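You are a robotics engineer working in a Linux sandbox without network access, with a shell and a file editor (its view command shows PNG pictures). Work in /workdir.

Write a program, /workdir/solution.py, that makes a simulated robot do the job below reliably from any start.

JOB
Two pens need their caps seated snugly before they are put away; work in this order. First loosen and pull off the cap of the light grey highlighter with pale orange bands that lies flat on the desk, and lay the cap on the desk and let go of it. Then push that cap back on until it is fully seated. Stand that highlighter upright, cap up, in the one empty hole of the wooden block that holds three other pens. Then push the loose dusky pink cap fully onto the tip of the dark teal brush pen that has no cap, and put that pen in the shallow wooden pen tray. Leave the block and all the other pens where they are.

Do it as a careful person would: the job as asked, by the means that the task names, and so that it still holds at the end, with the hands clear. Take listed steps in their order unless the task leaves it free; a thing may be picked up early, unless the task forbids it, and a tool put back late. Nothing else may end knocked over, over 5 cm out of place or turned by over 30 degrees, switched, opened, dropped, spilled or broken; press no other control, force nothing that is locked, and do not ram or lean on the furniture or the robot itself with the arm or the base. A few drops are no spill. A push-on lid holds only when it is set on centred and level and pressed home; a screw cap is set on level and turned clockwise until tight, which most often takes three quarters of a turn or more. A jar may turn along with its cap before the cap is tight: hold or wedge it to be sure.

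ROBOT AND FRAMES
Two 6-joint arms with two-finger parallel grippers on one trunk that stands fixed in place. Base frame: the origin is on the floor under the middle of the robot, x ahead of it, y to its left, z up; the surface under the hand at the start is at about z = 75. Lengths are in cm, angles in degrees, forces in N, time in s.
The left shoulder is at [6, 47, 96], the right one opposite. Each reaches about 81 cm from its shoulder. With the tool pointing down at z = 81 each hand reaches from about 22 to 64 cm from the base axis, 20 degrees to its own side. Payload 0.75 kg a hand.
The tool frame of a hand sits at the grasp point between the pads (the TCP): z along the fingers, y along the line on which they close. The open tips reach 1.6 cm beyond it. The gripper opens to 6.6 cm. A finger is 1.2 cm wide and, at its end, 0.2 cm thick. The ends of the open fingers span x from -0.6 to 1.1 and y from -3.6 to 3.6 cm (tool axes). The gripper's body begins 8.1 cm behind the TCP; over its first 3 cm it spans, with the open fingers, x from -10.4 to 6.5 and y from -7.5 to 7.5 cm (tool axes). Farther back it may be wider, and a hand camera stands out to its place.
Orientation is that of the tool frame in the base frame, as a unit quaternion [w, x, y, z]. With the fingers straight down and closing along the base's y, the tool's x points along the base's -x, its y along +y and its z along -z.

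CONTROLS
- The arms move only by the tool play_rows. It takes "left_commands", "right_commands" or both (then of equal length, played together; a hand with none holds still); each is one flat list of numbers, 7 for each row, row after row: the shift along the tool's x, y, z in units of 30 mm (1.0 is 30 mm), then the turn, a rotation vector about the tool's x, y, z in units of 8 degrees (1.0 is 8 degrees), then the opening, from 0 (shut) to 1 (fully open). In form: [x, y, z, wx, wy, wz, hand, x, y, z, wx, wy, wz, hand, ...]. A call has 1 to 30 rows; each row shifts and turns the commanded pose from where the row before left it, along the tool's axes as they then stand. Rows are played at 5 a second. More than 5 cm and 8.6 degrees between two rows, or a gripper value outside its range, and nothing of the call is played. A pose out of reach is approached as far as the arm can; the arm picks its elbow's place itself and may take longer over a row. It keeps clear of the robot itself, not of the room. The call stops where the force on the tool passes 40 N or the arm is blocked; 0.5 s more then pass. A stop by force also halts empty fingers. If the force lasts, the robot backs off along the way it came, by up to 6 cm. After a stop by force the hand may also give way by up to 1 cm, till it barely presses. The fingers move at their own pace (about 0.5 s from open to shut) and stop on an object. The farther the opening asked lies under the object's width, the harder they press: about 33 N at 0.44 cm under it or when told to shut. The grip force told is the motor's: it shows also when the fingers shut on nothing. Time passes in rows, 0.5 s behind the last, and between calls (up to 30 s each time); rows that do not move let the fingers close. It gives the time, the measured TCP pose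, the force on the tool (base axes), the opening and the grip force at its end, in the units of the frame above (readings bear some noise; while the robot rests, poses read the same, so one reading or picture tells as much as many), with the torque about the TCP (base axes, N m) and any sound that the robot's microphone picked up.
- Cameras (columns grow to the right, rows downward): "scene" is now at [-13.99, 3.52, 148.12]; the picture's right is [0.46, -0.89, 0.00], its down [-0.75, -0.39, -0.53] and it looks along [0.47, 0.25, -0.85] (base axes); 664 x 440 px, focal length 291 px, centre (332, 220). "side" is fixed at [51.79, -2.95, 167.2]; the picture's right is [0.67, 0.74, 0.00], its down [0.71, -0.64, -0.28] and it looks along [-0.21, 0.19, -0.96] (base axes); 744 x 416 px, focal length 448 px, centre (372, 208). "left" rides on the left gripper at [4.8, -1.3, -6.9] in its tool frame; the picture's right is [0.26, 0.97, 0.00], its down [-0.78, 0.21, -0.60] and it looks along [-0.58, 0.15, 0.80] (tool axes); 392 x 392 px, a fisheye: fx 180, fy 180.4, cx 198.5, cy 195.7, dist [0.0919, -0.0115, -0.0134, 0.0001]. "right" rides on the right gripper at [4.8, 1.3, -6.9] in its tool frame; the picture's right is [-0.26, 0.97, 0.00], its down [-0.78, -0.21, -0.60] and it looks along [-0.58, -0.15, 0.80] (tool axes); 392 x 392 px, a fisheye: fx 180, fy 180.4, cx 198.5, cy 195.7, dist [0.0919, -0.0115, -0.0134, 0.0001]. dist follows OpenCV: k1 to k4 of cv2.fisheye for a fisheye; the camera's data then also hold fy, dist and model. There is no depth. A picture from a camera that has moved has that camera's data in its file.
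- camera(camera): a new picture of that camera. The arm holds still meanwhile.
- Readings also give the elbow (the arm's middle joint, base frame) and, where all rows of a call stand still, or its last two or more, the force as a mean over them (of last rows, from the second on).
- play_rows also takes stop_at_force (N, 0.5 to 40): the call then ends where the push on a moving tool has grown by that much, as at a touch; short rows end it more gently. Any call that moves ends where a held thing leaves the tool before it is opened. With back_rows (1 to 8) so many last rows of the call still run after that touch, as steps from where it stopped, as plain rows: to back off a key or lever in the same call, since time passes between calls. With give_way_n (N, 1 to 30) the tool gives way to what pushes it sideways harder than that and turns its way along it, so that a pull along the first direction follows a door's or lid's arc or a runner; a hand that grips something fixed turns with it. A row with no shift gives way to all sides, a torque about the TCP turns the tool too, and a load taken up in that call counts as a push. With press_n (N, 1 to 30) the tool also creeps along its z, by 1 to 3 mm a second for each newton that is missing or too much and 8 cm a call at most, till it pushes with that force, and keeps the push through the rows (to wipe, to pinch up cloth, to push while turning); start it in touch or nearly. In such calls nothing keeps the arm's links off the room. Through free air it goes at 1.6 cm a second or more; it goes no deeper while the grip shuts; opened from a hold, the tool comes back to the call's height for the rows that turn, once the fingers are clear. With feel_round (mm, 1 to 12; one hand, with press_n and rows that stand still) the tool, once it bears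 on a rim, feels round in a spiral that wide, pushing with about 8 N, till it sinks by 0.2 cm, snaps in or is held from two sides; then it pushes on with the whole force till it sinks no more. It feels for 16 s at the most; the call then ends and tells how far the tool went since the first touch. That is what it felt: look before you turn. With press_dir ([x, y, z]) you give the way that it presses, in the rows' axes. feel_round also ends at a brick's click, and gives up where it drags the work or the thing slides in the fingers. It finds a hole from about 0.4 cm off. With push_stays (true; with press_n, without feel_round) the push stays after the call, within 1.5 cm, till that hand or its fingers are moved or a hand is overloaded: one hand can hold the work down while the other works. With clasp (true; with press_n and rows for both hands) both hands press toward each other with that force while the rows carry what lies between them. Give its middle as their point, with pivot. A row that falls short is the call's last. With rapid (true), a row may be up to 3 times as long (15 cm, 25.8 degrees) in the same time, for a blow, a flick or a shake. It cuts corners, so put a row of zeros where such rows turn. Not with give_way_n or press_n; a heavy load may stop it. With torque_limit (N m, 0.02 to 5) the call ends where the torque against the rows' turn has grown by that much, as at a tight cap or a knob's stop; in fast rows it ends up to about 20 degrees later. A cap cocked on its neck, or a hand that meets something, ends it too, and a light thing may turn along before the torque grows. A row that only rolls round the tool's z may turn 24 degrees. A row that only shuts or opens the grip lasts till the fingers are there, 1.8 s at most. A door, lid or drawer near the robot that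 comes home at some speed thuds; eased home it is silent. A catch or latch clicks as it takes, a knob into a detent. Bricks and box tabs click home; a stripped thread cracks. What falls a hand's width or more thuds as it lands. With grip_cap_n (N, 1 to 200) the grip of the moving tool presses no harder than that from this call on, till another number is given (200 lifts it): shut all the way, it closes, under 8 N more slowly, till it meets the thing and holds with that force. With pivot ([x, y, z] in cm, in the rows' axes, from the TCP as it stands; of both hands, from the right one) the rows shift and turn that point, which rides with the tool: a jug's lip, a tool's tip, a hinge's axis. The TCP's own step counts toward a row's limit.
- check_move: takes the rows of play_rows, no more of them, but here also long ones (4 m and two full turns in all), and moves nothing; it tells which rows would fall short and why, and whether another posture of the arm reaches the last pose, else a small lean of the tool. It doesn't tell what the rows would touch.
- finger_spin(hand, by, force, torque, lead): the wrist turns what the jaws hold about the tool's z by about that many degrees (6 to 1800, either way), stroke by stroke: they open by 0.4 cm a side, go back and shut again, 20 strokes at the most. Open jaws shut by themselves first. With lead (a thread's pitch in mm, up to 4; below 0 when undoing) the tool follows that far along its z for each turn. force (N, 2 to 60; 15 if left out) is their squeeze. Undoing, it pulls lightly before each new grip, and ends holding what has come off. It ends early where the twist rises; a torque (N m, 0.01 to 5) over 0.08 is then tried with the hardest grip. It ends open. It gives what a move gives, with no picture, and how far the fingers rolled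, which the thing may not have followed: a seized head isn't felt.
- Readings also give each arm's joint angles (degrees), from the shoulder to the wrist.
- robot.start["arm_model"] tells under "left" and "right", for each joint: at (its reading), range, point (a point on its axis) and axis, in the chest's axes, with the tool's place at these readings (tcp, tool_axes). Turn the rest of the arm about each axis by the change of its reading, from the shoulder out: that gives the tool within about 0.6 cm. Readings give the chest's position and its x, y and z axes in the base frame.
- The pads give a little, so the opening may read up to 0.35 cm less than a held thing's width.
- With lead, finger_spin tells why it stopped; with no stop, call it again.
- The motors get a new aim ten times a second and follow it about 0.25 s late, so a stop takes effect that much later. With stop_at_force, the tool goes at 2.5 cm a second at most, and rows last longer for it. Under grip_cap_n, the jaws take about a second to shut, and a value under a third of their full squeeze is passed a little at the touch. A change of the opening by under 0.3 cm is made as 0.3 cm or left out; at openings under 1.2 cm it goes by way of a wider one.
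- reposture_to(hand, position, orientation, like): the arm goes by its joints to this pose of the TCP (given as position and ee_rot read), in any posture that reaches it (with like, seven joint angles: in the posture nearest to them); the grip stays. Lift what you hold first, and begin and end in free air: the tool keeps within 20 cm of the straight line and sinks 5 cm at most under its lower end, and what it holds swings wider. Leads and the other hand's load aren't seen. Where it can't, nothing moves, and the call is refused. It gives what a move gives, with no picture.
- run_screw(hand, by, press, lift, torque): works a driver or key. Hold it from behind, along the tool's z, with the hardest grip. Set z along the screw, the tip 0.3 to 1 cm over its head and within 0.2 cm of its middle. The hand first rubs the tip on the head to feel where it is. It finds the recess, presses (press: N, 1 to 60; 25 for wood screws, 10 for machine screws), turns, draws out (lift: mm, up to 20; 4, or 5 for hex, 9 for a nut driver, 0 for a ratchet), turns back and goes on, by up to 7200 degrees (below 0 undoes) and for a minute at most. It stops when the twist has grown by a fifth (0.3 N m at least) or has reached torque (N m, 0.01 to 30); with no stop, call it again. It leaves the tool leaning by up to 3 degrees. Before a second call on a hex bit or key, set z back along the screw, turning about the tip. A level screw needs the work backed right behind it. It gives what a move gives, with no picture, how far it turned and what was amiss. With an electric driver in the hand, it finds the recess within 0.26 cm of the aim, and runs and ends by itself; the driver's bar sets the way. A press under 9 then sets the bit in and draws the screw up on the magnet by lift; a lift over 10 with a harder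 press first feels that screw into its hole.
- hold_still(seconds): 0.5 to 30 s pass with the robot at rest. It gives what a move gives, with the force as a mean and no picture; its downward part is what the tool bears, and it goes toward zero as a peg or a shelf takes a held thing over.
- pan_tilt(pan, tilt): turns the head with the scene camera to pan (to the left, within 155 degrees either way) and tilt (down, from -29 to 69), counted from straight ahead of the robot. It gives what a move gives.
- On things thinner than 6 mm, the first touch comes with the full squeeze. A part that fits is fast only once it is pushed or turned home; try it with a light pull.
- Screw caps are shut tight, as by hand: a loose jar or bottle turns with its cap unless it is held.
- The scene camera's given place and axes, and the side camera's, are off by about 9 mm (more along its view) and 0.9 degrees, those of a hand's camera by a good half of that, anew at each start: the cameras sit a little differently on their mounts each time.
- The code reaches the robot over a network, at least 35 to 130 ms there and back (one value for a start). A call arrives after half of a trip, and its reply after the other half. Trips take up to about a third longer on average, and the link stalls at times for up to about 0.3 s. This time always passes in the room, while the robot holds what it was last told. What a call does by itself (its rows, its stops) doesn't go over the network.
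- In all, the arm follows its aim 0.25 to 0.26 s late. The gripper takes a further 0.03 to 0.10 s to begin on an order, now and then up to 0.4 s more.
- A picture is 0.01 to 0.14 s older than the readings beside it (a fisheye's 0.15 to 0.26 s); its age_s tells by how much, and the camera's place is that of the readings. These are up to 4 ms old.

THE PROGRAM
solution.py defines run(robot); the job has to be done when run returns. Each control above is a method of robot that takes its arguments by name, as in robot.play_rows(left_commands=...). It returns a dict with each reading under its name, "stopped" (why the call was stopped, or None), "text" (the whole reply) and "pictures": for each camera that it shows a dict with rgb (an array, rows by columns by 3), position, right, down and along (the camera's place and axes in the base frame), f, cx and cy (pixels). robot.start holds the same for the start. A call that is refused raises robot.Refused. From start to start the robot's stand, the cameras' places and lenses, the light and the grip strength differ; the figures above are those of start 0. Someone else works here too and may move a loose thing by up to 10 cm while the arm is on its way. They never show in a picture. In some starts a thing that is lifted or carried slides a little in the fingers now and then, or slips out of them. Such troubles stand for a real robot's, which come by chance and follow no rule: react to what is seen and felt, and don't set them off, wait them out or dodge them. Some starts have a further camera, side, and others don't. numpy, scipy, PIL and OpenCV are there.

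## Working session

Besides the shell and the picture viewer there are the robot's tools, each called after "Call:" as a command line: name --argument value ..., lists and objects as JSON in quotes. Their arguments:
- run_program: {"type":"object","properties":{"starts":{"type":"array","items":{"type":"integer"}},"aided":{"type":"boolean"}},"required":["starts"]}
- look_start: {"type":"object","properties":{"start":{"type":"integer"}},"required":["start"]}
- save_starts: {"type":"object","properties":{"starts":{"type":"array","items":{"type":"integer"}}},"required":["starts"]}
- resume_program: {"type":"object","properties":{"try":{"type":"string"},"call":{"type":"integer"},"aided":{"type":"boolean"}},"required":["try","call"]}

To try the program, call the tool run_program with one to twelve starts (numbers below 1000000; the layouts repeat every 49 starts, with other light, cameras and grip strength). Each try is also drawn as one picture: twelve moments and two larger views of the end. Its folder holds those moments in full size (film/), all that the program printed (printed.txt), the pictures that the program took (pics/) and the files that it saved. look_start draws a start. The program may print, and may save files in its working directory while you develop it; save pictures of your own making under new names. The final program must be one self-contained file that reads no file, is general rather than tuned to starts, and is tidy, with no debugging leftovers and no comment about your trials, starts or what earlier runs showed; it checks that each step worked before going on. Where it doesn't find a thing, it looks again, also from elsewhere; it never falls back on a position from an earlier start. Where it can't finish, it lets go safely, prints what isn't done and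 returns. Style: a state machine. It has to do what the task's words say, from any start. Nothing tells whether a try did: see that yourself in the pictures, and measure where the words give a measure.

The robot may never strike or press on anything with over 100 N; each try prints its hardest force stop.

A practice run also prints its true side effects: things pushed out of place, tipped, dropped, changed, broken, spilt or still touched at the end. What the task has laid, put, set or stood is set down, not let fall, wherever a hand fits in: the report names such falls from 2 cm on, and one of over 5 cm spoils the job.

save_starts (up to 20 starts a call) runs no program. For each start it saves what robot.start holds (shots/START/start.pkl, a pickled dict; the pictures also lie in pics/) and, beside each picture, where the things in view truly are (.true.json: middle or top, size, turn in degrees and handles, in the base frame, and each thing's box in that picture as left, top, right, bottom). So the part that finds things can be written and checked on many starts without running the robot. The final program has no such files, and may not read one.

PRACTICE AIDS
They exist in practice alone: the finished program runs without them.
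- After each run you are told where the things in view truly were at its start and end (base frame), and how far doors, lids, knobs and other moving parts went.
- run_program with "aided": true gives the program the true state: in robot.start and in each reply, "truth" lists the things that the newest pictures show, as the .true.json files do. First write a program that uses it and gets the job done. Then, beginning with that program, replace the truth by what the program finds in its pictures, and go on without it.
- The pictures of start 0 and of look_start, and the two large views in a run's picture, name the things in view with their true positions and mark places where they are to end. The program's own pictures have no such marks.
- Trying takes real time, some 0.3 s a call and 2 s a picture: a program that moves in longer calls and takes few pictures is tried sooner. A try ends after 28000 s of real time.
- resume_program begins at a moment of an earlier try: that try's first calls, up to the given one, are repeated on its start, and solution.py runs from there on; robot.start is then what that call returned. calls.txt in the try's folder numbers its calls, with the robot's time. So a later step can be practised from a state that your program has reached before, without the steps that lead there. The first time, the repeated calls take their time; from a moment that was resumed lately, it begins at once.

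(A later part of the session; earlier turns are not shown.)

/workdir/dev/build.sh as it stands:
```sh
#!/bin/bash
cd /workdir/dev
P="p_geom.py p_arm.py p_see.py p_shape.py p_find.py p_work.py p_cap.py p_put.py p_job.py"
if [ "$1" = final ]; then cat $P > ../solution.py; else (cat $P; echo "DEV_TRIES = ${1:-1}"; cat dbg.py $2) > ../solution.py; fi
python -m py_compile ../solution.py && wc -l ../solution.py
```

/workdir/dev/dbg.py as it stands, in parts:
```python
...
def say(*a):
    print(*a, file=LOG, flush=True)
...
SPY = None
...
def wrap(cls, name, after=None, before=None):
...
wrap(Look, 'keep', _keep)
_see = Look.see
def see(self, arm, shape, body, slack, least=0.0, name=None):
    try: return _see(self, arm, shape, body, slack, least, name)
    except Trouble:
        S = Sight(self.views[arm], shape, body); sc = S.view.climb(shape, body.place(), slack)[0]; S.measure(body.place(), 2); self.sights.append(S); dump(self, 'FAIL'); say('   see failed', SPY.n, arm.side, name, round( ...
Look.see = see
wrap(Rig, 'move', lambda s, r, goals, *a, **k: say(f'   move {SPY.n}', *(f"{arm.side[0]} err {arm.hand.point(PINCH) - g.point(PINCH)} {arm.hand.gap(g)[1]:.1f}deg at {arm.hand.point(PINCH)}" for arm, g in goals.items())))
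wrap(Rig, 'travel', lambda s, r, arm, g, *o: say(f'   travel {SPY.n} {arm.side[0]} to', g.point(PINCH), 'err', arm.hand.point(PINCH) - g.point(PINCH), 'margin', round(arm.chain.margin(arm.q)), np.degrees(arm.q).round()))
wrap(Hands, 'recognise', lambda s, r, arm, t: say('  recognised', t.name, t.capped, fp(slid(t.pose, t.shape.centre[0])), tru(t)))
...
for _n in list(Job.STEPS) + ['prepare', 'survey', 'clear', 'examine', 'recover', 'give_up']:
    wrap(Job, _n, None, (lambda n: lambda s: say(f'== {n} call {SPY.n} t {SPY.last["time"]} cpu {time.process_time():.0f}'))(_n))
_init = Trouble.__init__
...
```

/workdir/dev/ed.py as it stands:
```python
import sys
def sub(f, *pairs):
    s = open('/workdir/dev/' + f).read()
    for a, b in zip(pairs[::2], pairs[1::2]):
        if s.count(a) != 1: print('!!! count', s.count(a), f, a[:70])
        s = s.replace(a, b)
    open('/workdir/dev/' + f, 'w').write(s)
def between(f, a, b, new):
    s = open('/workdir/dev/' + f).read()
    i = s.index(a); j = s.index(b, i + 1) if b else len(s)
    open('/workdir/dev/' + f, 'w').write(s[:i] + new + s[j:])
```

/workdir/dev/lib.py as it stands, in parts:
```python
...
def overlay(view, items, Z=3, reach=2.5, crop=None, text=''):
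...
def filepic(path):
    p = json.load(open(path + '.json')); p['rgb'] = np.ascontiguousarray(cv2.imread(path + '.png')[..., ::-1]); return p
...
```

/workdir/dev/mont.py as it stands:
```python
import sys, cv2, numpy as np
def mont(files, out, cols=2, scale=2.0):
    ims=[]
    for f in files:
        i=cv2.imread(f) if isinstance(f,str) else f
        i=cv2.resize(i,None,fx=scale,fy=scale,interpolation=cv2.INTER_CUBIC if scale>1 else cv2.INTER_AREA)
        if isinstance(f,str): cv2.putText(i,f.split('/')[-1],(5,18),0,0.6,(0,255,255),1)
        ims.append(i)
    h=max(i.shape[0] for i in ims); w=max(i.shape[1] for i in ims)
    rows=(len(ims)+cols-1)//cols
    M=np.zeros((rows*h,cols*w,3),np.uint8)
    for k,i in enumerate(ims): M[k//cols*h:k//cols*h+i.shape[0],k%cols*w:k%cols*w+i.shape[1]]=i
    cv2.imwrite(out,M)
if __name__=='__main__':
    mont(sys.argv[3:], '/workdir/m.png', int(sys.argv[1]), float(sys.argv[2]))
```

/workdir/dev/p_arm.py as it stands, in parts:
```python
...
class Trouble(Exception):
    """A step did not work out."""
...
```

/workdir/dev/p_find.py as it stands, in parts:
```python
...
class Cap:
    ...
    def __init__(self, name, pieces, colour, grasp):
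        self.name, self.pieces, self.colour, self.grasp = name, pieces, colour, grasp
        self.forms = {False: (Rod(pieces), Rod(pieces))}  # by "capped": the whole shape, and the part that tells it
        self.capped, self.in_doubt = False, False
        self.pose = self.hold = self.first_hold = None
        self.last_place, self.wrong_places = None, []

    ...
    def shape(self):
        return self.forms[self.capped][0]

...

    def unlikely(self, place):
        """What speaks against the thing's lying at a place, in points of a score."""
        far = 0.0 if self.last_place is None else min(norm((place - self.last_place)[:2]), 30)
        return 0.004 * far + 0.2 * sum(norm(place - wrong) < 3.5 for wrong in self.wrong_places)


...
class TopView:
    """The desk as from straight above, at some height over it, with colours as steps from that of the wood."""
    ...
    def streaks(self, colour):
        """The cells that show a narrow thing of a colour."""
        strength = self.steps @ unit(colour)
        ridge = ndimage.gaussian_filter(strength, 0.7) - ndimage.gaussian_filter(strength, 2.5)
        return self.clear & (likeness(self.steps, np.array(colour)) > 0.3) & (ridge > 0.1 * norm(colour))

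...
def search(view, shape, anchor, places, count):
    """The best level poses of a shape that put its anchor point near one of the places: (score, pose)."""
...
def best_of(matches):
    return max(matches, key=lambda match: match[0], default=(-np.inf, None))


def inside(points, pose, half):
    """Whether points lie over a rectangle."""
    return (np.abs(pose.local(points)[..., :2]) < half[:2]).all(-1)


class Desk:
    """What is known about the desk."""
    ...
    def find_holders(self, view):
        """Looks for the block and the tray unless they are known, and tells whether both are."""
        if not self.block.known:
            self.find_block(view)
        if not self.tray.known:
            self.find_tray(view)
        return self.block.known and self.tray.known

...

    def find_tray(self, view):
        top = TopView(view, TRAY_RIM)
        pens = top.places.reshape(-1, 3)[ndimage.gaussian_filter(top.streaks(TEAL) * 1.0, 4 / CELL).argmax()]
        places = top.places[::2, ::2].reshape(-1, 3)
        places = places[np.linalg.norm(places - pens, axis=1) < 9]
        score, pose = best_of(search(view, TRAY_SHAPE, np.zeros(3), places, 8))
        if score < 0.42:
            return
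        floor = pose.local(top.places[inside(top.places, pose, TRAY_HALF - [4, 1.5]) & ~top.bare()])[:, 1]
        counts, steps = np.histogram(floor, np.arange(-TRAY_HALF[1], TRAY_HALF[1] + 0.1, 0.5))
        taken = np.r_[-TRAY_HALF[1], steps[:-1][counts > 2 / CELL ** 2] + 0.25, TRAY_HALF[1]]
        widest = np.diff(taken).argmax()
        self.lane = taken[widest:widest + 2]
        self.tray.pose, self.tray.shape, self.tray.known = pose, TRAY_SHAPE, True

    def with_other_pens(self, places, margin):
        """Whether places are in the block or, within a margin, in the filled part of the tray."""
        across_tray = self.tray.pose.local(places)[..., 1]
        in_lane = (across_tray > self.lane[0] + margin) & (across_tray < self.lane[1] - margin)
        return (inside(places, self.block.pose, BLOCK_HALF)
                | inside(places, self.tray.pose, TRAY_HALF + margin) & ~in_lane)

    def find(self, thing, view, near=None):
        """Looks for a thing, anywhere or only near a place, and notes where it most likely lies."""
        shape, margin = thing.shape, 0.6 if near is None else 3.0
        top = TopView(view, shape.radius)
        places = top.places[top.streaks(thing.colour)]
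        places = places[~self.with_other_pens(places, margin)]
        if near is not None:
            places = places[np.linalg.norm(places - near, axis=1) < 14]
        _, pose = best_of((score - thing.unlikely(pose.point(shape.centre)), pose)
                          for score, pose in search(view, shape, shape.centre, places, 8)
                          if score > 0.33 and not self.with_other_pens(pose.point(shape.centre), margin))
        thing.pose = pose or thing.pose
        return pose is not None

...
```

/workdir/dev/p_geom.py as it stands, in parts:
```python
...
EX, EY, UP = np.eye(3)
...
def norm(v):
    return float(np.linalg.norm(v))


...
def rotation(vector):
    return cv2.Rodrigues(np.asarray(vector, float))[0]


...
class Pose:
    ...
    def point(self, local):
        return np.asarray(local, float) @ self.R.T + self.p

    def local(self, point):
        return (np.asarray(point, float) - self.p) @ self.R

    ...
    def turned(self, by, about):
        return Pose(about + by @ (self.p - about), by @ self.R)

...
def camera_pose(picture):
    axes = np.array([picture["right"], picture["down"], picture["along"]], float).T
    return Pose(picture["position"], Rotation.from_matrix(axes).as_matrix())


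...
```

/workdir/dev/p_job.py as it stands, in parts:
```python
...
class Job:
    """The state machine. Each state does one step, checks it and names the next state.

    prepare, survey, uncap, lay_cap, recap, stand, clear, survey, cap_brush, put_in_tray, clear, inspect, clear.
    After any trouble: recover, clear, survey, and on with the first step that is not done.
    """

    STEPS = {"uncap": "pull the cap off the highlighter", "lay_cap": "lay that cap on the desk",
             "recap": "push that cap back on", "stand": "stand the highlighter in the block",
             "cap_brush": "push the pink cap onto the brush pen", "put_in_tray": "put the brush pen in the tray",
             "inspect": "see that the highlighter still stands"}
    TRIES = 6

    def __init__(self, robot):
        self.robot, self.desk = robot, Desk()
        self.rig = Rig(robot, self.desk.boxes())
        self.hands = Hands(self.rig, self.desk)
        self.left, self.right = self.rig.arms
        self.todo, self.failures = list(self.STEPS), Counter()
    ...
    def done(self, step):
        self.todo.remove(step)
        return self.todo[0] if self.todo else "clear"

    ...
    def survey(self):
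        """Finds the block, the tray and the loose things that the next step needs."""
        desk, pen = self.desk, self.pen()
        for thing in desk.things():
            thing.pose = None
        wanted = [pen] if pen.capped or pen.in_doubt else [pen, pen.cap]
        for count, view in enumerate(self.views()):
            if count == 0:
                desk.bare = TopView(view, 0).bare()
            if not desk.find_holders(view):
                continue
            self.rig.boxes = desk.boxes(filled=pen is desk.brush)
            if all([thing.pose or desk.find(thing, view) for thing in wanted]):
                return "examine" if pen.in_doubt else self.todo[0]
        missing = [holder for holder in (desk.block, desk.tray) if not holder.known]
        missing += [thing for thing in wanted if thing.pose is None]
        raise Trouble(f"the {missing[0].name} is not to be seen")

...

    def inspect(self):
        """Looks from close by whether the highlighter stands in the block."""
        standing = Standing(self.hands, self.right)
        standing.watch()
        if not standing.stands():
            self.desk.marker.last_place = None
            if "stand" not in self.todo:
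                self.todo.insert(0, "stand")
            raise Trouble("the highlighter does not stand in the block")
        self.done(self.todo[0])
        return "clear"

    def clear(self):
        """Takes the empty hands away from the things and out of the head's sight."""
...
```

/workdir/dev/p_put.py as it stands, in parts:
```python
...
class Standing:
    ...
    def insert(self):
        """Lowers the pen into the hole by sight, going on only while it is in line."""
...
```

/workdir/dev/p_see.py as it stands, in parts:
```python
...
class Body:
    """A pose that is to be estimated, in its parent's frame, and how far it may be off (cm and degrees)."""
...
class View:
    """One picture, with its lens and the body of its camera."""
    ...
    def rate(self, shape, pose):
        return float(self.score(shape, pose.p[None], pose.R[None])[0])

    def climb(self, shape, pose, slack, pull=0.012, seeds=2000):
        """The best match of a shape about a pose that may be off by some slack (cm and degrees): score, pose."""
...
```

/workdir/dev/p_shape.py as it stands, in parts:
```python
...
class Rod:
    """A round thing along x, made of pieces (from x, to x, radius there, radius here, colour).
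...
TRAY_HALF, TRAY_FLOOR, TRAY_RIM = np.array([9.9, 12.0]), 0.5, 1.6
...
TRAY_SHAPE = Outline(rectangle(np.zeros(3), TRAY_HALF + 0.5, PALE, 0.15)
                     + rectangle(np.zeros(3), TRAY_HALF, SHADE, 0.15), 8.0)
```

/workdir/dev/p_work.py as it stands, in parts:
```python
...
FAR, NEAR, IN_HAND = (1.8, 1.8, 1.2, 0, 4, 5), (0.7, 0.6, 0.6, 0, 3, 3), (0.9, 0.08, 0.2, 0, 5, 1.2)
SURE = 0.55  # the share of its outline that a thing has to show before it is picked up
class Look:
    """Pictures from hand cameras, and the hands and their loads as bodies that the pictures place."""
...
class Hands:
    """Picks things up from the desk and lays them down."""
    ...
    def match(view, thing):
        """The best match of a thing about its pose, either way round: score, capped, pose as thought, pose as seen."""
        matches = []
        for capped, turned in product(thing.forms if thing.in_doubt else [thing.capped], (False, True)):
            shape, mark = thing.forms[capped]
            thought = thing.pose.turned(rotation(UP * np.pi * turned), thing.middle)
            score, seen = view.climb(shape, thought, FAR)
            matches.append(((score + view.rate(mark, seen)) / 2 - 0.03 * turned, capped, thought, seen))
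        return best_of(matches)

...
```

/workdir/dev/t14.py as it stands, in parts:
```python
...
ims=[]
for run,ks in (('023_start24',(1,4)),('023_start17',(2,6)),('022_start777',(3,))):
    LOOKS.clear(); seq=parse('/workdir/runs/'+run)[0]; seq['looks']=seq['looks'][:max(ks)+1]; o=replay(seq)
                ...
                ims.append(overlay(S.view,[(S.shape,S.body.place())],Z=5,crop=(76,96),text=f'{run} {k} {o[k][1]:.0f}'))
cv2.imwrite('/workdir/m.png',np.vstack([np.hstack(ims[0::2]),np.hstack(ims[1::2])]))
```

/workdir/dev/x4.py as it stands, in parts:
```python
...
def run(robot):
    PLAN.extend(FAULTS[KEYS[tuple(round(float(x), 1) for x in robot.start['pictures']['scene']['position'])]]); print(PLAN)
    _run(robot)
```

```bash
cd /workdir/dev; cat > /tmp/e.py <<'EOF'
from ed import *
sub('p_find.py',
'''        self.forms = {False: (Rod(pieces), Rod(pieces))}  # by "capped": the whole shape, and the part that tells it
''',
'''        self.forms = {False: (Rod(pieces), Rod(pieces, alone=True))}  # by "capped": its shape, and what tells it apart
''',
'''    def unlikely(self, place):''',
'''    def rate(self, view, pose, capped):
        return float(np.mean([view.rate(shape, pose) for shape in self.forms[capped]]))

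    def unlikely(self, place):''',
'''        _, pose = best_of((score - thing.unlikely(pose.point(shape.centre)), pose)
                          for score, pose in search(view, shape, shape.centre, places, 8)
                          if score > 0.33 and not self.with_other_pens(pose.point(shape.centre), margin))
''',
'''        _, pose = best_of((thing.rate(view, pose, thing.capped) - thing.unlikely(pose.point(shape.centre)), pose)
                          for score, pose in search(view, shape, shape.centre, places, 24)
                          if score > 0.33 and not self.with_other_pens(pose.point(shape.centre), margin))
''')
sub('p_work.py',
'''            shape, mark = thing.forms[capped]
            thought = thing.pose.turned(rotation(UP * np.pi * turned), thing.middle)
            score, seen = view.climb(shape, thought, FAR)
            matches.append(((score + view.rate(mark, seen)) / 2 - 0.03 * turned, capped, thought, seen))
''','''            thought = thing.pose.turned(rotation(UP * np.pi * turned), thing.middle)
            seen = view.climb(thing.forms[capped][0], thought, FAR)[1]
            matches.append((thing.rate(view, seen, capped) - 0.03 * turned, capped, thought, seen))
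''')
EOF
PYTHONPATH=. python /tmp/e.py
cat > t18.py <<'EOF'
from lib import *
from multiprocessing import Pool
def one(run):
    fs=sorted(glob.glob(run+'/pics/*_scene.png'))
    if len(fs)<2: return run
    p=filepic(fs[1][:-4]); v=View(p,Body(camera_pose(p))); d=Desk(); d.find_holders(v)
    out=run[-11:]+f' blk {v.rate(d.block.shape,d.block.pose):.2f} tray {v.rate(TRAY_SHAPE,d.tray.pose):.2f}'
    for thing in (d.marker,d.brush,d.brush.cap):
        sh=thing.shape; top=TopView(v,sh.radius); pl=top.places[top.streaks(thing.colour)]; pl=pl[~d.with_other_pens(pl,.6)]
        c=sorted([(thing.rate(v,q,thing.capped),s,q) for s,q in search(v,sh,sh.centre,pl,24) if not d.with_other_pens(q.point(sh.centre),.6)],key=lambda x:-x[0])
        b=c[0]; far=[x for x in c if norm(x[2].point(sh.centre)-b[2].point(sh.centre))>6]
        out+=f' | {b[0]:.2f} ({b[1]:.2f}) {b[2].point(sh.centre)[:2].round()} hd {np.degrees(np.arctan2(b[2].R[1,0],b[2].R[0,0])):.0f} next {far[0][0] if far else 0:.2f}'
    return out
runs={}
for r in sorted(glob.glob('/workdir/runs/02*_start*')): runs[r.split('start')[1]]=r
with Pool(os.cpu_count()) as P:
    for o in P.imap(one,runs.values()): print(o)
EOF
nproc; export OMP_NUM_THREADS=1; time python t18.py
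```

```text
2
22_start777 blk 0.67 tray 0.48 | 0.54 (0.63) [54. -8.] hd 0 next 0.37 | 0.44 (0.42) [52. 17.] hd 0 next 0.38 | 0.70 (0.71) [35.  1.] hd -180 next 0.36
/workdir/runs/025_start0
022_start10 blk 0.69 tray 0.67 | 0.56 (0.67) [ 55. -15.] hd -1 next 0.43 | 0.59 (0.59) [55. 12.] hd -180 next 0.40 | 0.78 (0.78) [36. -4.] hd -180 next 0.36
2_start1037 blk 0.70 tray 0.57 | 0.54 (0.63) [54. -8.] hd -1 next 0.42 | 0.50 (0.50) [55. 18.] hd 180 next 0.38 | 0.70 (0.71) [36.  3.] hd -180 next 0.33
022_start12 blk 0.74 tray 0.45 | 0.54 (0.63) [53. -4.] hd -1 next 0.46 | 0.70 (0.71) [53. 21.] hd -179 next 0.39 | 0.75 (0.76) [35.  5.] hd -179 next 0.36
022_start13 blk 0.72 tray 0.59 | 0.54 (0.64) [ 54. -12.] hd 0 next 0.45 | 0.64 (0.64) [54. 14.] hd -179 next 0.40 | 0.76 (0.76) [35. -2.] hd -177 next 0.36
/022_start8 blk 0.76 tray 0.58 | 0.57 (0.65) [53. -8.] hd 2 next 0.47 | 0.72 (0.74) [53. 18.] hd -179 next 0.41 | 0.78 (0.79) [34.  1.] hd 180 next 0.36
027_start14 blk 0.70 tray 0.45 | 0.54 (0.63) [ 54. -10.] hd -1 next 0.44 | 0.62 (0.64) [54. 15.] hd -180 next 0.38 | 0.75 (0.76) [36. -0.] hd -178 next 0.36
023_start15 blk 0.74 tray 0.62 | 0.56 (0.65) [54. -4.] hd -0 next 0.46 | 0.69 (0.69) [54. 23.] hd -179 next 0.41 | 0.80 (0.81) [35.  6.] hd -179 next 0.37
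023_start17 blk 0.70 tray 0.59 | 0.54 (0.64) [54. -7.] hd 0 next 0.38 | 0.48 (0.47) [54. 19.] hd 0 next 0.36 | 0.72 (0.72) [35.  3.] hd -179 next 0.33
023_start19 blk 0.69 tray 0.56 | 0.55 (0.65) [ 54. -11.] hd 1 next 0.42 | 0.51 (0.50) [54. 15.] hd 1 next 0.35 | 0.71 (0.71) [36. -2.] hd -178 next 0.36
023_start21 blk 0.71 tray 0.66 | 0.54 (0.65) [56. -5.] hd -1 next 0.43 | 0.60 (0.59) [55. 22.] hd -0 next 0.36 | 0.72 (0.73) [36.  6.] hd -178 next 0.31
023_start22 blk 0.74 tray 0.56 | 0.54 (0.63) [ 53. -11.] hd 1 next 0.39 | 0.49 (0.47) [54. 15.] hd -178 next 0.38 | 0.74 (0.74) [35. -1.] hd -178 next 0.36
027_start23 blk 0.65 tray 0.65 | 0.54 (0.64) [55. -8.] hd -1 next 0.38 | 0.47 (0.46) [55. 19.] hd -179 next 0.36 | 0.75 (0.75) [36.  3.] hd -180 next 0.33
024_start24 blk 0.74 tray 0.44 | 0.54 (0.63) [53. -3.] hd -1 next 0.45 | 0.62 (0.63) [54. 22.] hd 179 next 0.39 | 0.72 (0.72) [35.  7.] hd 180 next 0.34
024_start25 blk 0.70 tray 0.64 | 0.53 (0.63) [ 54. -11.] hd 0 next 0.41 | 0.49 (0.48) [53. 15.] hd 1 next 0.43 | 0.67 (0.68) [35. -1.] hd -178 next 0.36
027_start26 blk 0.72 tray 0.64 | 0.55 (0.65) [57. -9.] hd -1 next 0.47 | 0.68 (0.72) [57. 18.] hd -180 next 0.40 | 0.80 (0.81) [38.  2.] hd -179 next 0.33
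027_start27 blk 0.73 tray 0.65 | 0.57 (0.67) [ 57. -14.] hd -0 next 0.44 | 0.57 (0.60) [56. 12.] hd -179 next 0.40 | 0.72 (0.74) [37. -4.] hd -178 next 0.37
027_start28 blk 0.72 tray 0.58 | 0.54 (0.64) [54. -8.] hd -0 next 0.42 | 0.56 (0.54) [53. 18.] hd -0 next 0.35 | 0.72 (0.73) [35.  2.] hd -178 next 0.36
026_start29 blk 0.72 tray 0.65 | 0.56 (0.67) [56. -9.] hd 0 next 0.43 | 0.58 (0.60) [55. 17.] hd -179 next 0.41 | 0.69 (0.70) [37.  1.] hd 178 next 0.35
027_start30 blk 0.70 tray 0.56 | 0.52 (0.61) [54. -8.] hd 1 next 0.35 | 0.45 (0.43) [53. 18.] hd 1 next 0.35 | 0.73 (0.73) [35.  2.] hd -179 next 0.30
/028_start2 blk 0.69 tray 0.66 | 0.56 (0.66) [ 56. -10.] hd -1 next 0.47 | 0.64 (0.65) [57. 17.] hd 180 next 0.41 | 0.78 (0.78) [37.  1.] hd 180 next 0.34
/028_start3 blk 0.70 tray 0.57 | 0.53 (0.63) [54. -3.] hd -0 next 0.40 | 0.51 (0.50) [53. 23.] hd -0 next 0.36 | 0.69 (0.70) [35.  7.] hd -178 next 0.37
/028_start4 blk 0.73 tray 0.62 | 0.54 (0.65) [ 55. -15.] hd -1 next 0.45 | 0.58 (0.60) [55. 11.] hd -0 next 0.38 | 0.75 (0.75) [36. -5.] hd 179 next 0.35
/028_start5 blk 0.74 tray 0.56 | 0.55 (0.64) [53. -9.] hd -1 next 0.46 | 0.73 (0.76) [53. 17.] hd 180 next 0.40 | 0.76 (0.76) [34.  1.] hd 179 next 0.42
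/028_start6 blk 0.74 tray 0.59 | 0.55 (0.66) [54. -3.] hd -2 next 0.47 | 0.71 (0.72) [54. 23.] hd 180 next 0.41 | 0.78 (0.79) [35.  7.] hd -180 next 0.33
/028_start7 blk 0.75 tray 0.61 | 0.54 (0.63) [ 55. -14.] hd -1 next 0.42 | 0.54 (0.55) [55. 12.] hd -179 next 0.37 | 0.71 (0.72) [36. -4.] hd -179 next 0.35
real	2m51.863s
user	5m35.956s
sys	0m2.118s
```

```bash
cd /workdir/dev; cat > t19.py <<'EOF'
from lib import *
ims=[]
for run in ['022_start777','027_start30','024_start24','027_start14']:
    fs=sorted(glob.glob('/workdir/runs/'+run+'/pics/*_scene.png'))
    p=filepic(fs[1][:-4]); v=View(p,Body(camera_pose(p))); d=Desk(); d.find_holders(v); d.find(d.brush,v)
    s2,q2=v.climb(TRAY_SHAPE,d.tray.pose,(1.0,1.0,0,0,0,3),0.001,3000)
    s3,q3=v.climb(TRAY_SHAPE,d.tray.pose,(1.0,1.0,1.5,0,0,3),0.001,3000)
    print(run, v.rate(TRAY_SHAPE,d.tray.pose), d.tray.pose.p, s2,q2.p,s3,q3.p, v.climb(d.brush.shape,d.brush.pose,(1,.4,1,0,0,3),0.001,3000)[0])
    ims.append(overlay(v,[(TRAY_SHAPE,d.tray.pose),(d.brush.shape,d.brush.pose)],Z=4,crop=(150,140),text=run))
cv2.imwrite('/workdir/m.png',np.vstack([np.hstack(ims[:2]),np.hstack(ims[2:])]))
EOF
export OMP_NUM_THREADS=1; time python t19.py
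```

```text
022_start777 0.48499467968940735 [31.95 19.88 76.6 ] 0.48575034737586975 [31.96 19.88 76.6 ] 0.6489880084991455 [34.   21.   73.77] 0.4162046015262604
027_start30 0.5644403696060181 [32.29 20.98 76.6 ] 0.5644403696060181 [32.29 20.98 76.6 ] 0.6524142026901245 [33.47 21.8  74.85] 0.43230220675468445
024_start24 0.4437487721443176 [32.17 25.15 76.6 ] 0.4439091980457306 [32.19 25.16 76.6 ] 0.5709929466247559 [33.46 25.95 74.98] 0.6415197849273682
027_start14 0.4481538236141205 [32.72 17.68 76.6 ] 0.4481538236141205 [32.72 17.68 76.6 ] 0.6453931927680969 [34.62 18.83 74.06] 0.6503974199295044
real	0m45.261s
user	0m45.694s
sys	0m0.721s
```

View /workdir/m.png

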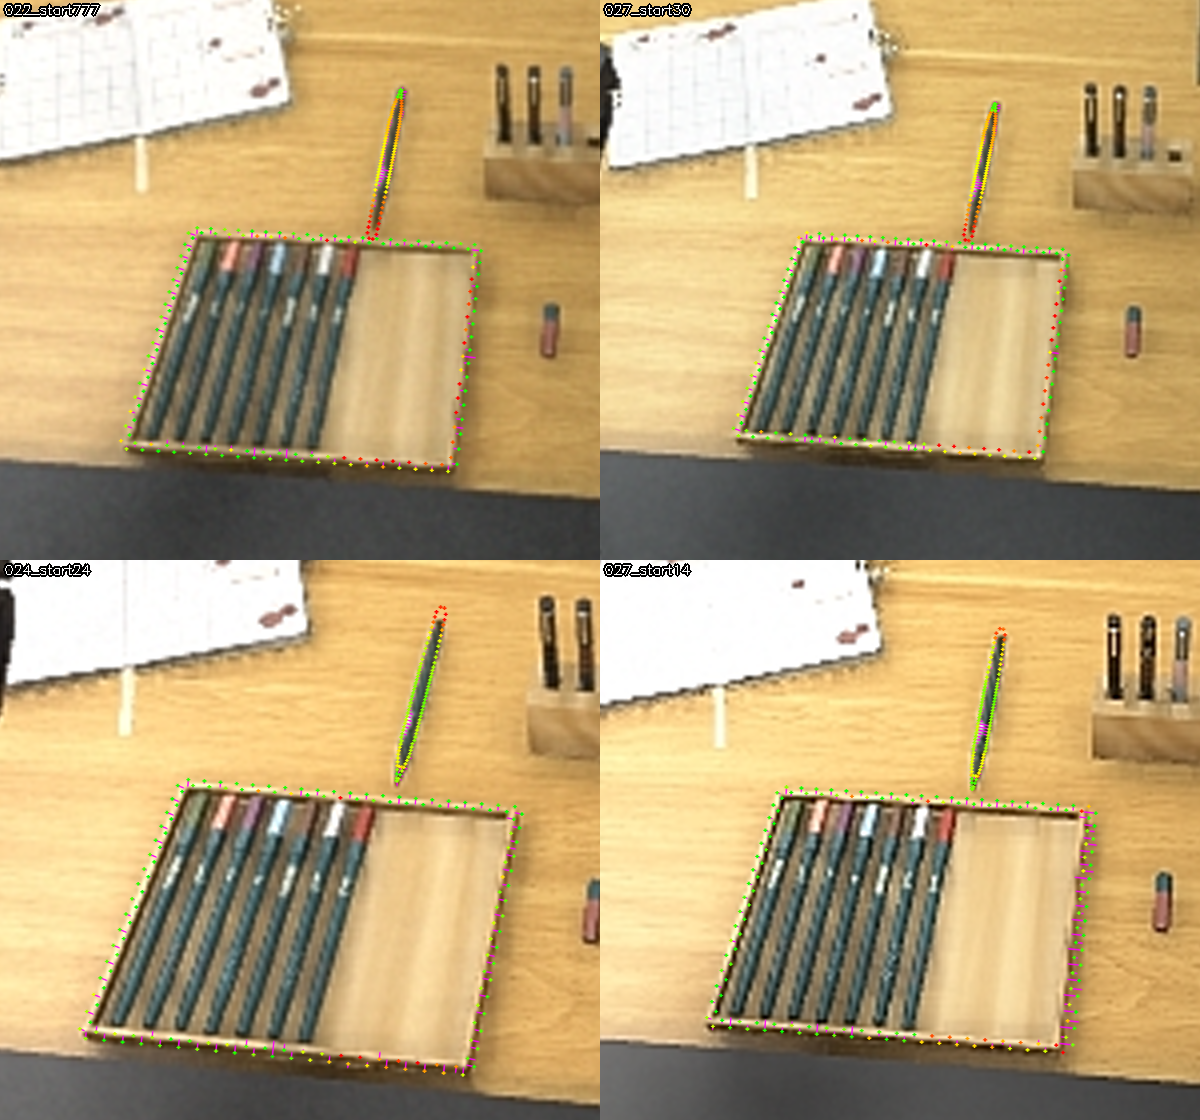

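```bash
cd /workdir/dev; cat > /tmp/e.py <<'EOF'
from ed import *
sub('p_find.py',
'''    def rate(self, view, pose, capped):
        return float(np.mean([view.rate(shape, pose) for shape in self.forms[capped]]))

''','',
'''        _, pose = best_of((thing.rate(view, pose, thing.capped) - thing.unlikely(pose.point(shape.centre)), pose)
''','''        alone = Rod(shape.pieces, alone=True)
        _, pose = best_of((view.rate(alone, pose) - thing.unlikely(pose.point(shape.centre)), pose)
''',
'''        score, pose = best_of(search(view, TRAY_SHAPE, np.zeros(3), places, 8))
        if score < 0.42:
            return
''','''        _, pose = best_of(search(view, TRAY_SHAPE, np.zeros(3), places, 8))
        if pose is None or view.climb(TRAY_SHAPE, pose, (1.0, 1.0, 1.5, 0, 0, 2), 0.001)[0] < 0.48:
            return
''')
sub('p_work.py',
'''            thought = thing.pose.turned(rotation(UP * np.pi * turned), thing.middle)
            seen = view.climb(thing.forms[capped][0], thought, FAR)[1]
            matches.append((thing.rate(view, seen, capped) - 0.03 * turned, capped, thought, seen))
''',
'''            shape, mark = thing.forms[capped]
            thought = thing.pose.turned(rotation(UP * np.pi * turned), thing.middle)
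            score, seen = view.climb(shape, thought, FAR)
            matches.append(((score + view.rate(mark, seen)) / 2 - 0.03 * turned, capped, thought, seen))
''')
EOF
PYTHONPATH=. python /tmp/e.py
cat > t18.py <<'EOF'
from lib import *
from multiprocessing import Pool
def one(run):
    fs=sorted(glob.glob(run+'/pics/*_scene.png'))
    if len(fs)<2: return run
    p=filepic(fs[1][:-4]); v=View(p,Body(camera_pose(p))); d=Desk(); d.find_holders(v)
    out=run[-8:]+f' tray {v.climb(TRAY_SHAPE, d.tray.pose, (1.0, 1.0, 1.5, 0, 0, 2), 0.001)[0]:.2f}'
    for thing in (d.marker,d.brush,d.brush.cap):
        sh=thing.shape; al=Rod(sh.pieces,alone=True); top=TopView(v,sh.radius); pl=top.places[top.streaks(thing.colour)]; pl=pl[~d.with_other_pens(pl,.6)]
        c=sorted([(v.rate(al,q),s,q) for s,q in search(v,sh,sh.centre,pl,24) if not d.with_other_pens(q.point(sh.centre),.6)],key=lambda x:-x[0])
        b=c[0]; far=[x for x in c if norm(x[2].point(sh.centre)-b[2].point(sh.centre))>6]
        out+=f' | {b[0]:.2f} ({b[1]:.2f}) {b[2].point(sh.centre)[:2].round()} next {far[0][0] if far else 0:.2f} {far[0][2].point(sh.centre)[:2].round() if far else 0}'
    return out
runs={}
for r in sorted(glob.glob('/workdir/runs/02*_start*')): runs[r.split('start')[1]]=r
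with Pool(os.cpu_count()) as P:
    for o in P.imap(one,runs.values()): print(o)
EOF
export OMP_NUM_THREADS=1; time python t18.py
```

```text
start777 tray 0.64 | 0.63 (0.64) [54. -8.] next 0.33 [53. 17.] | 0.40 (0.42) [52. 17.] next 0.34 [53. -9.] | 0.70 (0.71) [35.  1.] next 0.34 [58.  1.]
/workdir/runs/025_start0
_start10 tray 0.69 | 0.64 (0.66) [ 56. -15.] next 0.36 [56. 12.] | 0.59 (0.60) [55. 12.] next 0.37 [ 57. -15.] | 0.77 (0.78) [36. -4.] next 0.33 [59. -5.]
tart1037 tray 0.66 | 0.62 (0.64) [55. -8.] next 0.36 [55. 19.] | 0.50 (0.50) [55. 18.] next 0.34 [56. -8.] | 0.70 (0.71) [36.  3.] next 0.32 [59.  2.]
_start12 tray 0.65 | 0.64 (0.65) [54. -4.] next 0.39 [52. 22.] | 0.71 (0.71) [53. 21.] next 0.37 [55. -4.] | 0.75 (0.76) [35.  5.] next 0.35 [57.  6.]
_start13 tray 0.66 | 0.64 (0.65) [ 54. -12.] next 0.42 [54. 14.] | 0.62 (0.63) [53. 14.] next 0.37 [ 55. -12.] | 0.76 (0.76) [35. -2.] next 0.36 [58. -3.]
2_start8 tray 0.66 | 0.65 (0.66) [53. -8.] next 0.39 [52. 18.] | 0.73 (0.74) [53. 18.] next 0.37 [52. -8.] | 0.78 (0.79) [34.  1.] next 0.30 [57.  2.]
_start14 tray 0.65 | 0.63 (0.64) [ 55. -10.] next 0.37 [54. 16.] | 0.64 (0.64) [54. 15.] next 0.33 [ 56. -10.] | 0.74 (0.76) [36. -0.] next 0.35 [58. -1.]
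_start15 tray 0.66 | 0.64 (0.66) [55. -4.] next 0.38 [53. 23.] | 0.68 (0.69) [54. 23.] next 0.37 [54. -4.] | 0.79 (0.81) [35.  6.] next 0.34 [59.  7.]
_start17 tray 0.66 | 0.62 (0.64) [54. -7.] next 0.34 [54. 19.] | 0.47 (0.47) [54. 19.] next 0.35 [53. -7.] | 0.72 (0.72) [35.  3.] next 0.33 [58.  3.]
_start19 tray 0.66 | 0.63 (0.65) [ 55. -11.] next 0.36 [54. 15.] | 0.50 (0.50) [54. 15.] next 0.33 [ 54. -11.] | 0.71 (0.71) [36. -2.] next 0.35 [59. -2.]
_start21 tray 0.67 | 0.62 (0.65) [56. -5.] next 0.36 [54. 22.] | 0.59 (0.59) [55. 22.] next 0.34 [55. -5.] | 0.72 (0.73) [36.  6.] next 0.30 [60.  6.]
_start22 tray 0.65 | 0.62 (0.63) [ 54. -10.] next 0.34 [53. 15.] | 0.46 (0.47) [53. 15.] next 0.36 [ 53. -11.] | 0.74 (0.74) [35. -1.] next 0.35 [57. -1.]
_start23 tray 0.65 | 0.60 (0.63) [55. -8.] next 0.31 [55. 19.] | 0.45 (0.45) [55. 19.] next 0.35 [56. -8.] | 0.74 (0.75) [36.  3.] next 0.31 [59.  2.]
_start24 tray 0.62 | 0.63 (0.63) [53. -3.] next 0.41 [54. 22.] | 0.63 (0.63) [54. 22.] next 0.35 [52. -3.] | 0.72 (0.72) [35.  7.] next 0.31 [57.  7.]
_start25 tray 0.66 | 0.60 (0.63) [ 54. -11.] next 0.35 [54. 16.] | 0.47 (0.48) [53. 15.] next 0.38 [ 56. -11.] | 0.67 (0.68) [35. -1.] next 0.36 [58. -1.]
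_start26 tray 0.65 | 0.63 (0.65) [57. -9.] next 0.36 [56. 18.] | 0.71 (0.72) [57. 18.] next 0.36 [58. -9.] | 0.79 (0.81) [38.  2.] next 0.30 [61.  1.]
_start27 tray 0.65 | 0.63 (0.67) [ 57. -14.] next 0.35 [56. 13.] | 0.59 (0.60) [56. 12.] next 0.37 [ 56. -14.] | 0.71 (0.74) [37. -4.] next 0.36 [61. -5.]
_start28 tray 0.69 | 0.64 (0.65) [54. -8.] next 0.39 [53. 18.] | 0.54 (0.54) [53. 18.] next 0.33 [53. -8.] | 0.72 (0.73) [35.  2.] next 0.36 [58.  2.]
_start29 tray 0.65 | 0.62 (0.67) [56. -9.] next 0.34 [55. 18.] | 0.59 (0.60) [55. 17.] next 0.37 [55. -9.] | 0.68 (0.70) [37.  1.] next 0.30 [60.  1.]
_start30 tray 0.65 | 0.58 (0.61) [54. -8.] next 0.31 [53. 19.] | 0.43 (0.43) [53. 18.] next 0.34 [53. -8.] | 0.72 (0.73) [35.  2.] next 0.27 [58.  2.]
8_start2 tray 0.66 | 0.64 (0.66) [ 57. -10.] next 0.37 [56. 17.] | 0.64 (0.65) [57. 17.] next 0.37 [ 58. -10.] | 0.78 (0.78) [37.  1.] next 0.32 [61.  0.]
8_start3 tray 0.68 | 0.62 (0.63) [54. -3.] next 0.36 [54. 23.] | 0.49 (0.50) [54. 23.] next 0.34 [55. -3.] | 0.69 (0.70) [35.  7.] next 0.36 [58.  7.]
8_start4 tray 0.69 | 0.63 (0.65) [ 55. -15.] next 0.38 [56. 11.] | 0.60 (0.61) [55. 11.] next 0.34 [ 55. -15.] | 0.75 (0.75) [36. -5.] next 0.31 [59. -6.]
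8_start5 tray 0.64 | 0.63 (0.64) [53. -9.] next 0.40 [ 72. -16.] | 0.76 (0.76) [52. 17.] next 0.36 [54. -9.] | 0.76 (0.76) [34.  1.] next 0.36 [58.  1.]
8_start6 tray 0.65 | 0.65 (0.66) [54. -3.] next 0.38 [53. 23.] | 0.72 (0.72) [54. 23.] next 0.36 [53. -3.] | 0.77 (0.79) [35.  7.] next 0.31 [63.  8.]
8_start7 tray 0.64 | 0.61 (0.64) [ 55. -14.] next 0.36 [54. 12.] | 0.54 (0.55) [55. 12.] next 0.34 [ 55. -14.] | 0.70 (0.72) [36. -4.] next 0.34 [59. -5.]
real	2m44.530s
user	5m18.507s
sys	0m3.971s
```

```bash
cd /workdir/dev; cat > /tmp/e.py <<'EOF'
from ed import *
sub('p_find.py',
'''            return
        floor = pose.local(''','''            return
        self.tray.known = True
        if self.tray.pose and norm(pose.p - self.tray.pose.p) < 3:
            return
        floor = pose.local(''',
'''        self.tray.pose, self.tray.shape, self.tray.known = pose, TRAY_SHAPE, True
''','''        self.tray.pose, self.tray.shape = pose, TRAY_SHAPE
''',
'''    def find_tray(self, view):
''','''    def find_tray(self, view):
        """Finds the tray and, where it is not as it was seen before, the free lane of its floor."""
''')
sub('p_job.py',
'''    prepare, survey, uncap, lay_cap, recap, stand, clear, survey, cap_brush, put_in_tray, clear, inspect, clear.
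''','''    prepare, survey, uncap, lay_cap, recap, stand, clear,
    survey, cap_brush, put_in_tray, clear,
    survey, review, inspect, clear.
''',
'''             "inspect": "see''','''             "review": "see that the brush pen lies in the tray", "inspect": "see''',
'''            thing.pose = None
        wanted''','''            thing.pose = None
        desk.tray.known = False
        wanted''',
'''    def inspect(self):''','''    def review(self):
        """Checks that the survey has shown the brush pen in the tray."""
        if not inside(self.desk.brush.middle, self.desk.tray.pose, TRAY_HALF):
            self.todo.insert(0, "put_in_tray")
            raise Trouble("the brush pen does not lie in the tray")
        return self.done("review")

    def inspect(self):''')
sub('dbg.py',
'''    try: return _see(self, arm, shape, body, slack, least, name)
''','''    try:
        r = _see(self, arm, shape, body, slack, least, name); say(f'   SEE {SPY.n} {STATE_[0]} {arm.side[0]} {(name or "-").replace(" ", "_")} {"held" if body is self.loads.get(arm) else "seen"} {least} {LAST[0]:.2f}'); return r
''',
'''_see = Look.see
''','''_see = Look.see
LAST = [0]; STATE_ = ['']
wrap(View, 'climb', lambda s, r, *a, **k: LAST.__setitem__(0, r[0]))
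_match = Hands.match
def match(view, thing):
    r = _match(view, thing); say(f'   SEE {SPY.n} {STATE_[0]} - {thing.name.replace(" ", "_")} match {SURE} {r[0]:.2f}'); return r
Hands.match = staticmethod(match)
''',
'''lambda s: say(f'== {n} call''','''lambda s: STATE_.__setitem__(0, n) or say(f'== {n} call''')
EOF
PYTHONPATH=. python /tmp/e.py; awk 'length>120' p_*.py; grep -n "in_doubt" p_*.py
```

```text
p_cap.py:81:        arm.load, pen.capped, pen.in_doubt = cap, False, True
p_cap.py:119:        self.pen.in_doubt = False
p_cap.py:136:        self.pen.in_doubt = True
p_cap.py:160:                self.pen.in_doubt = False
p_find.py:15:        self.capped, self.in_doubt = False, False
p_job.py:75:        wanted = [pen] if pen.capped or pen.in_doubt else [pen, pen.cap]
p_job.py:83:                return "examine" if pen.in_doubt else self.todo[0]
p_work.py:131:        for capped, turned in product(thing.forms if thing.in_doubt else [thing.capped], (False, True)):
p_work.py:149:        thing.capped, thing.in_doubt, thing.wrong_places = capped, False, []
p_work.py:233:        thing.last_place, thing.in_doubt = (arm.hand * thing.hold).point(thing.shape.centre), True
```

```bash
cd /workdir/dev; ./build.sh 6 x4.py
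```

```text
2044 ../solution.py
```

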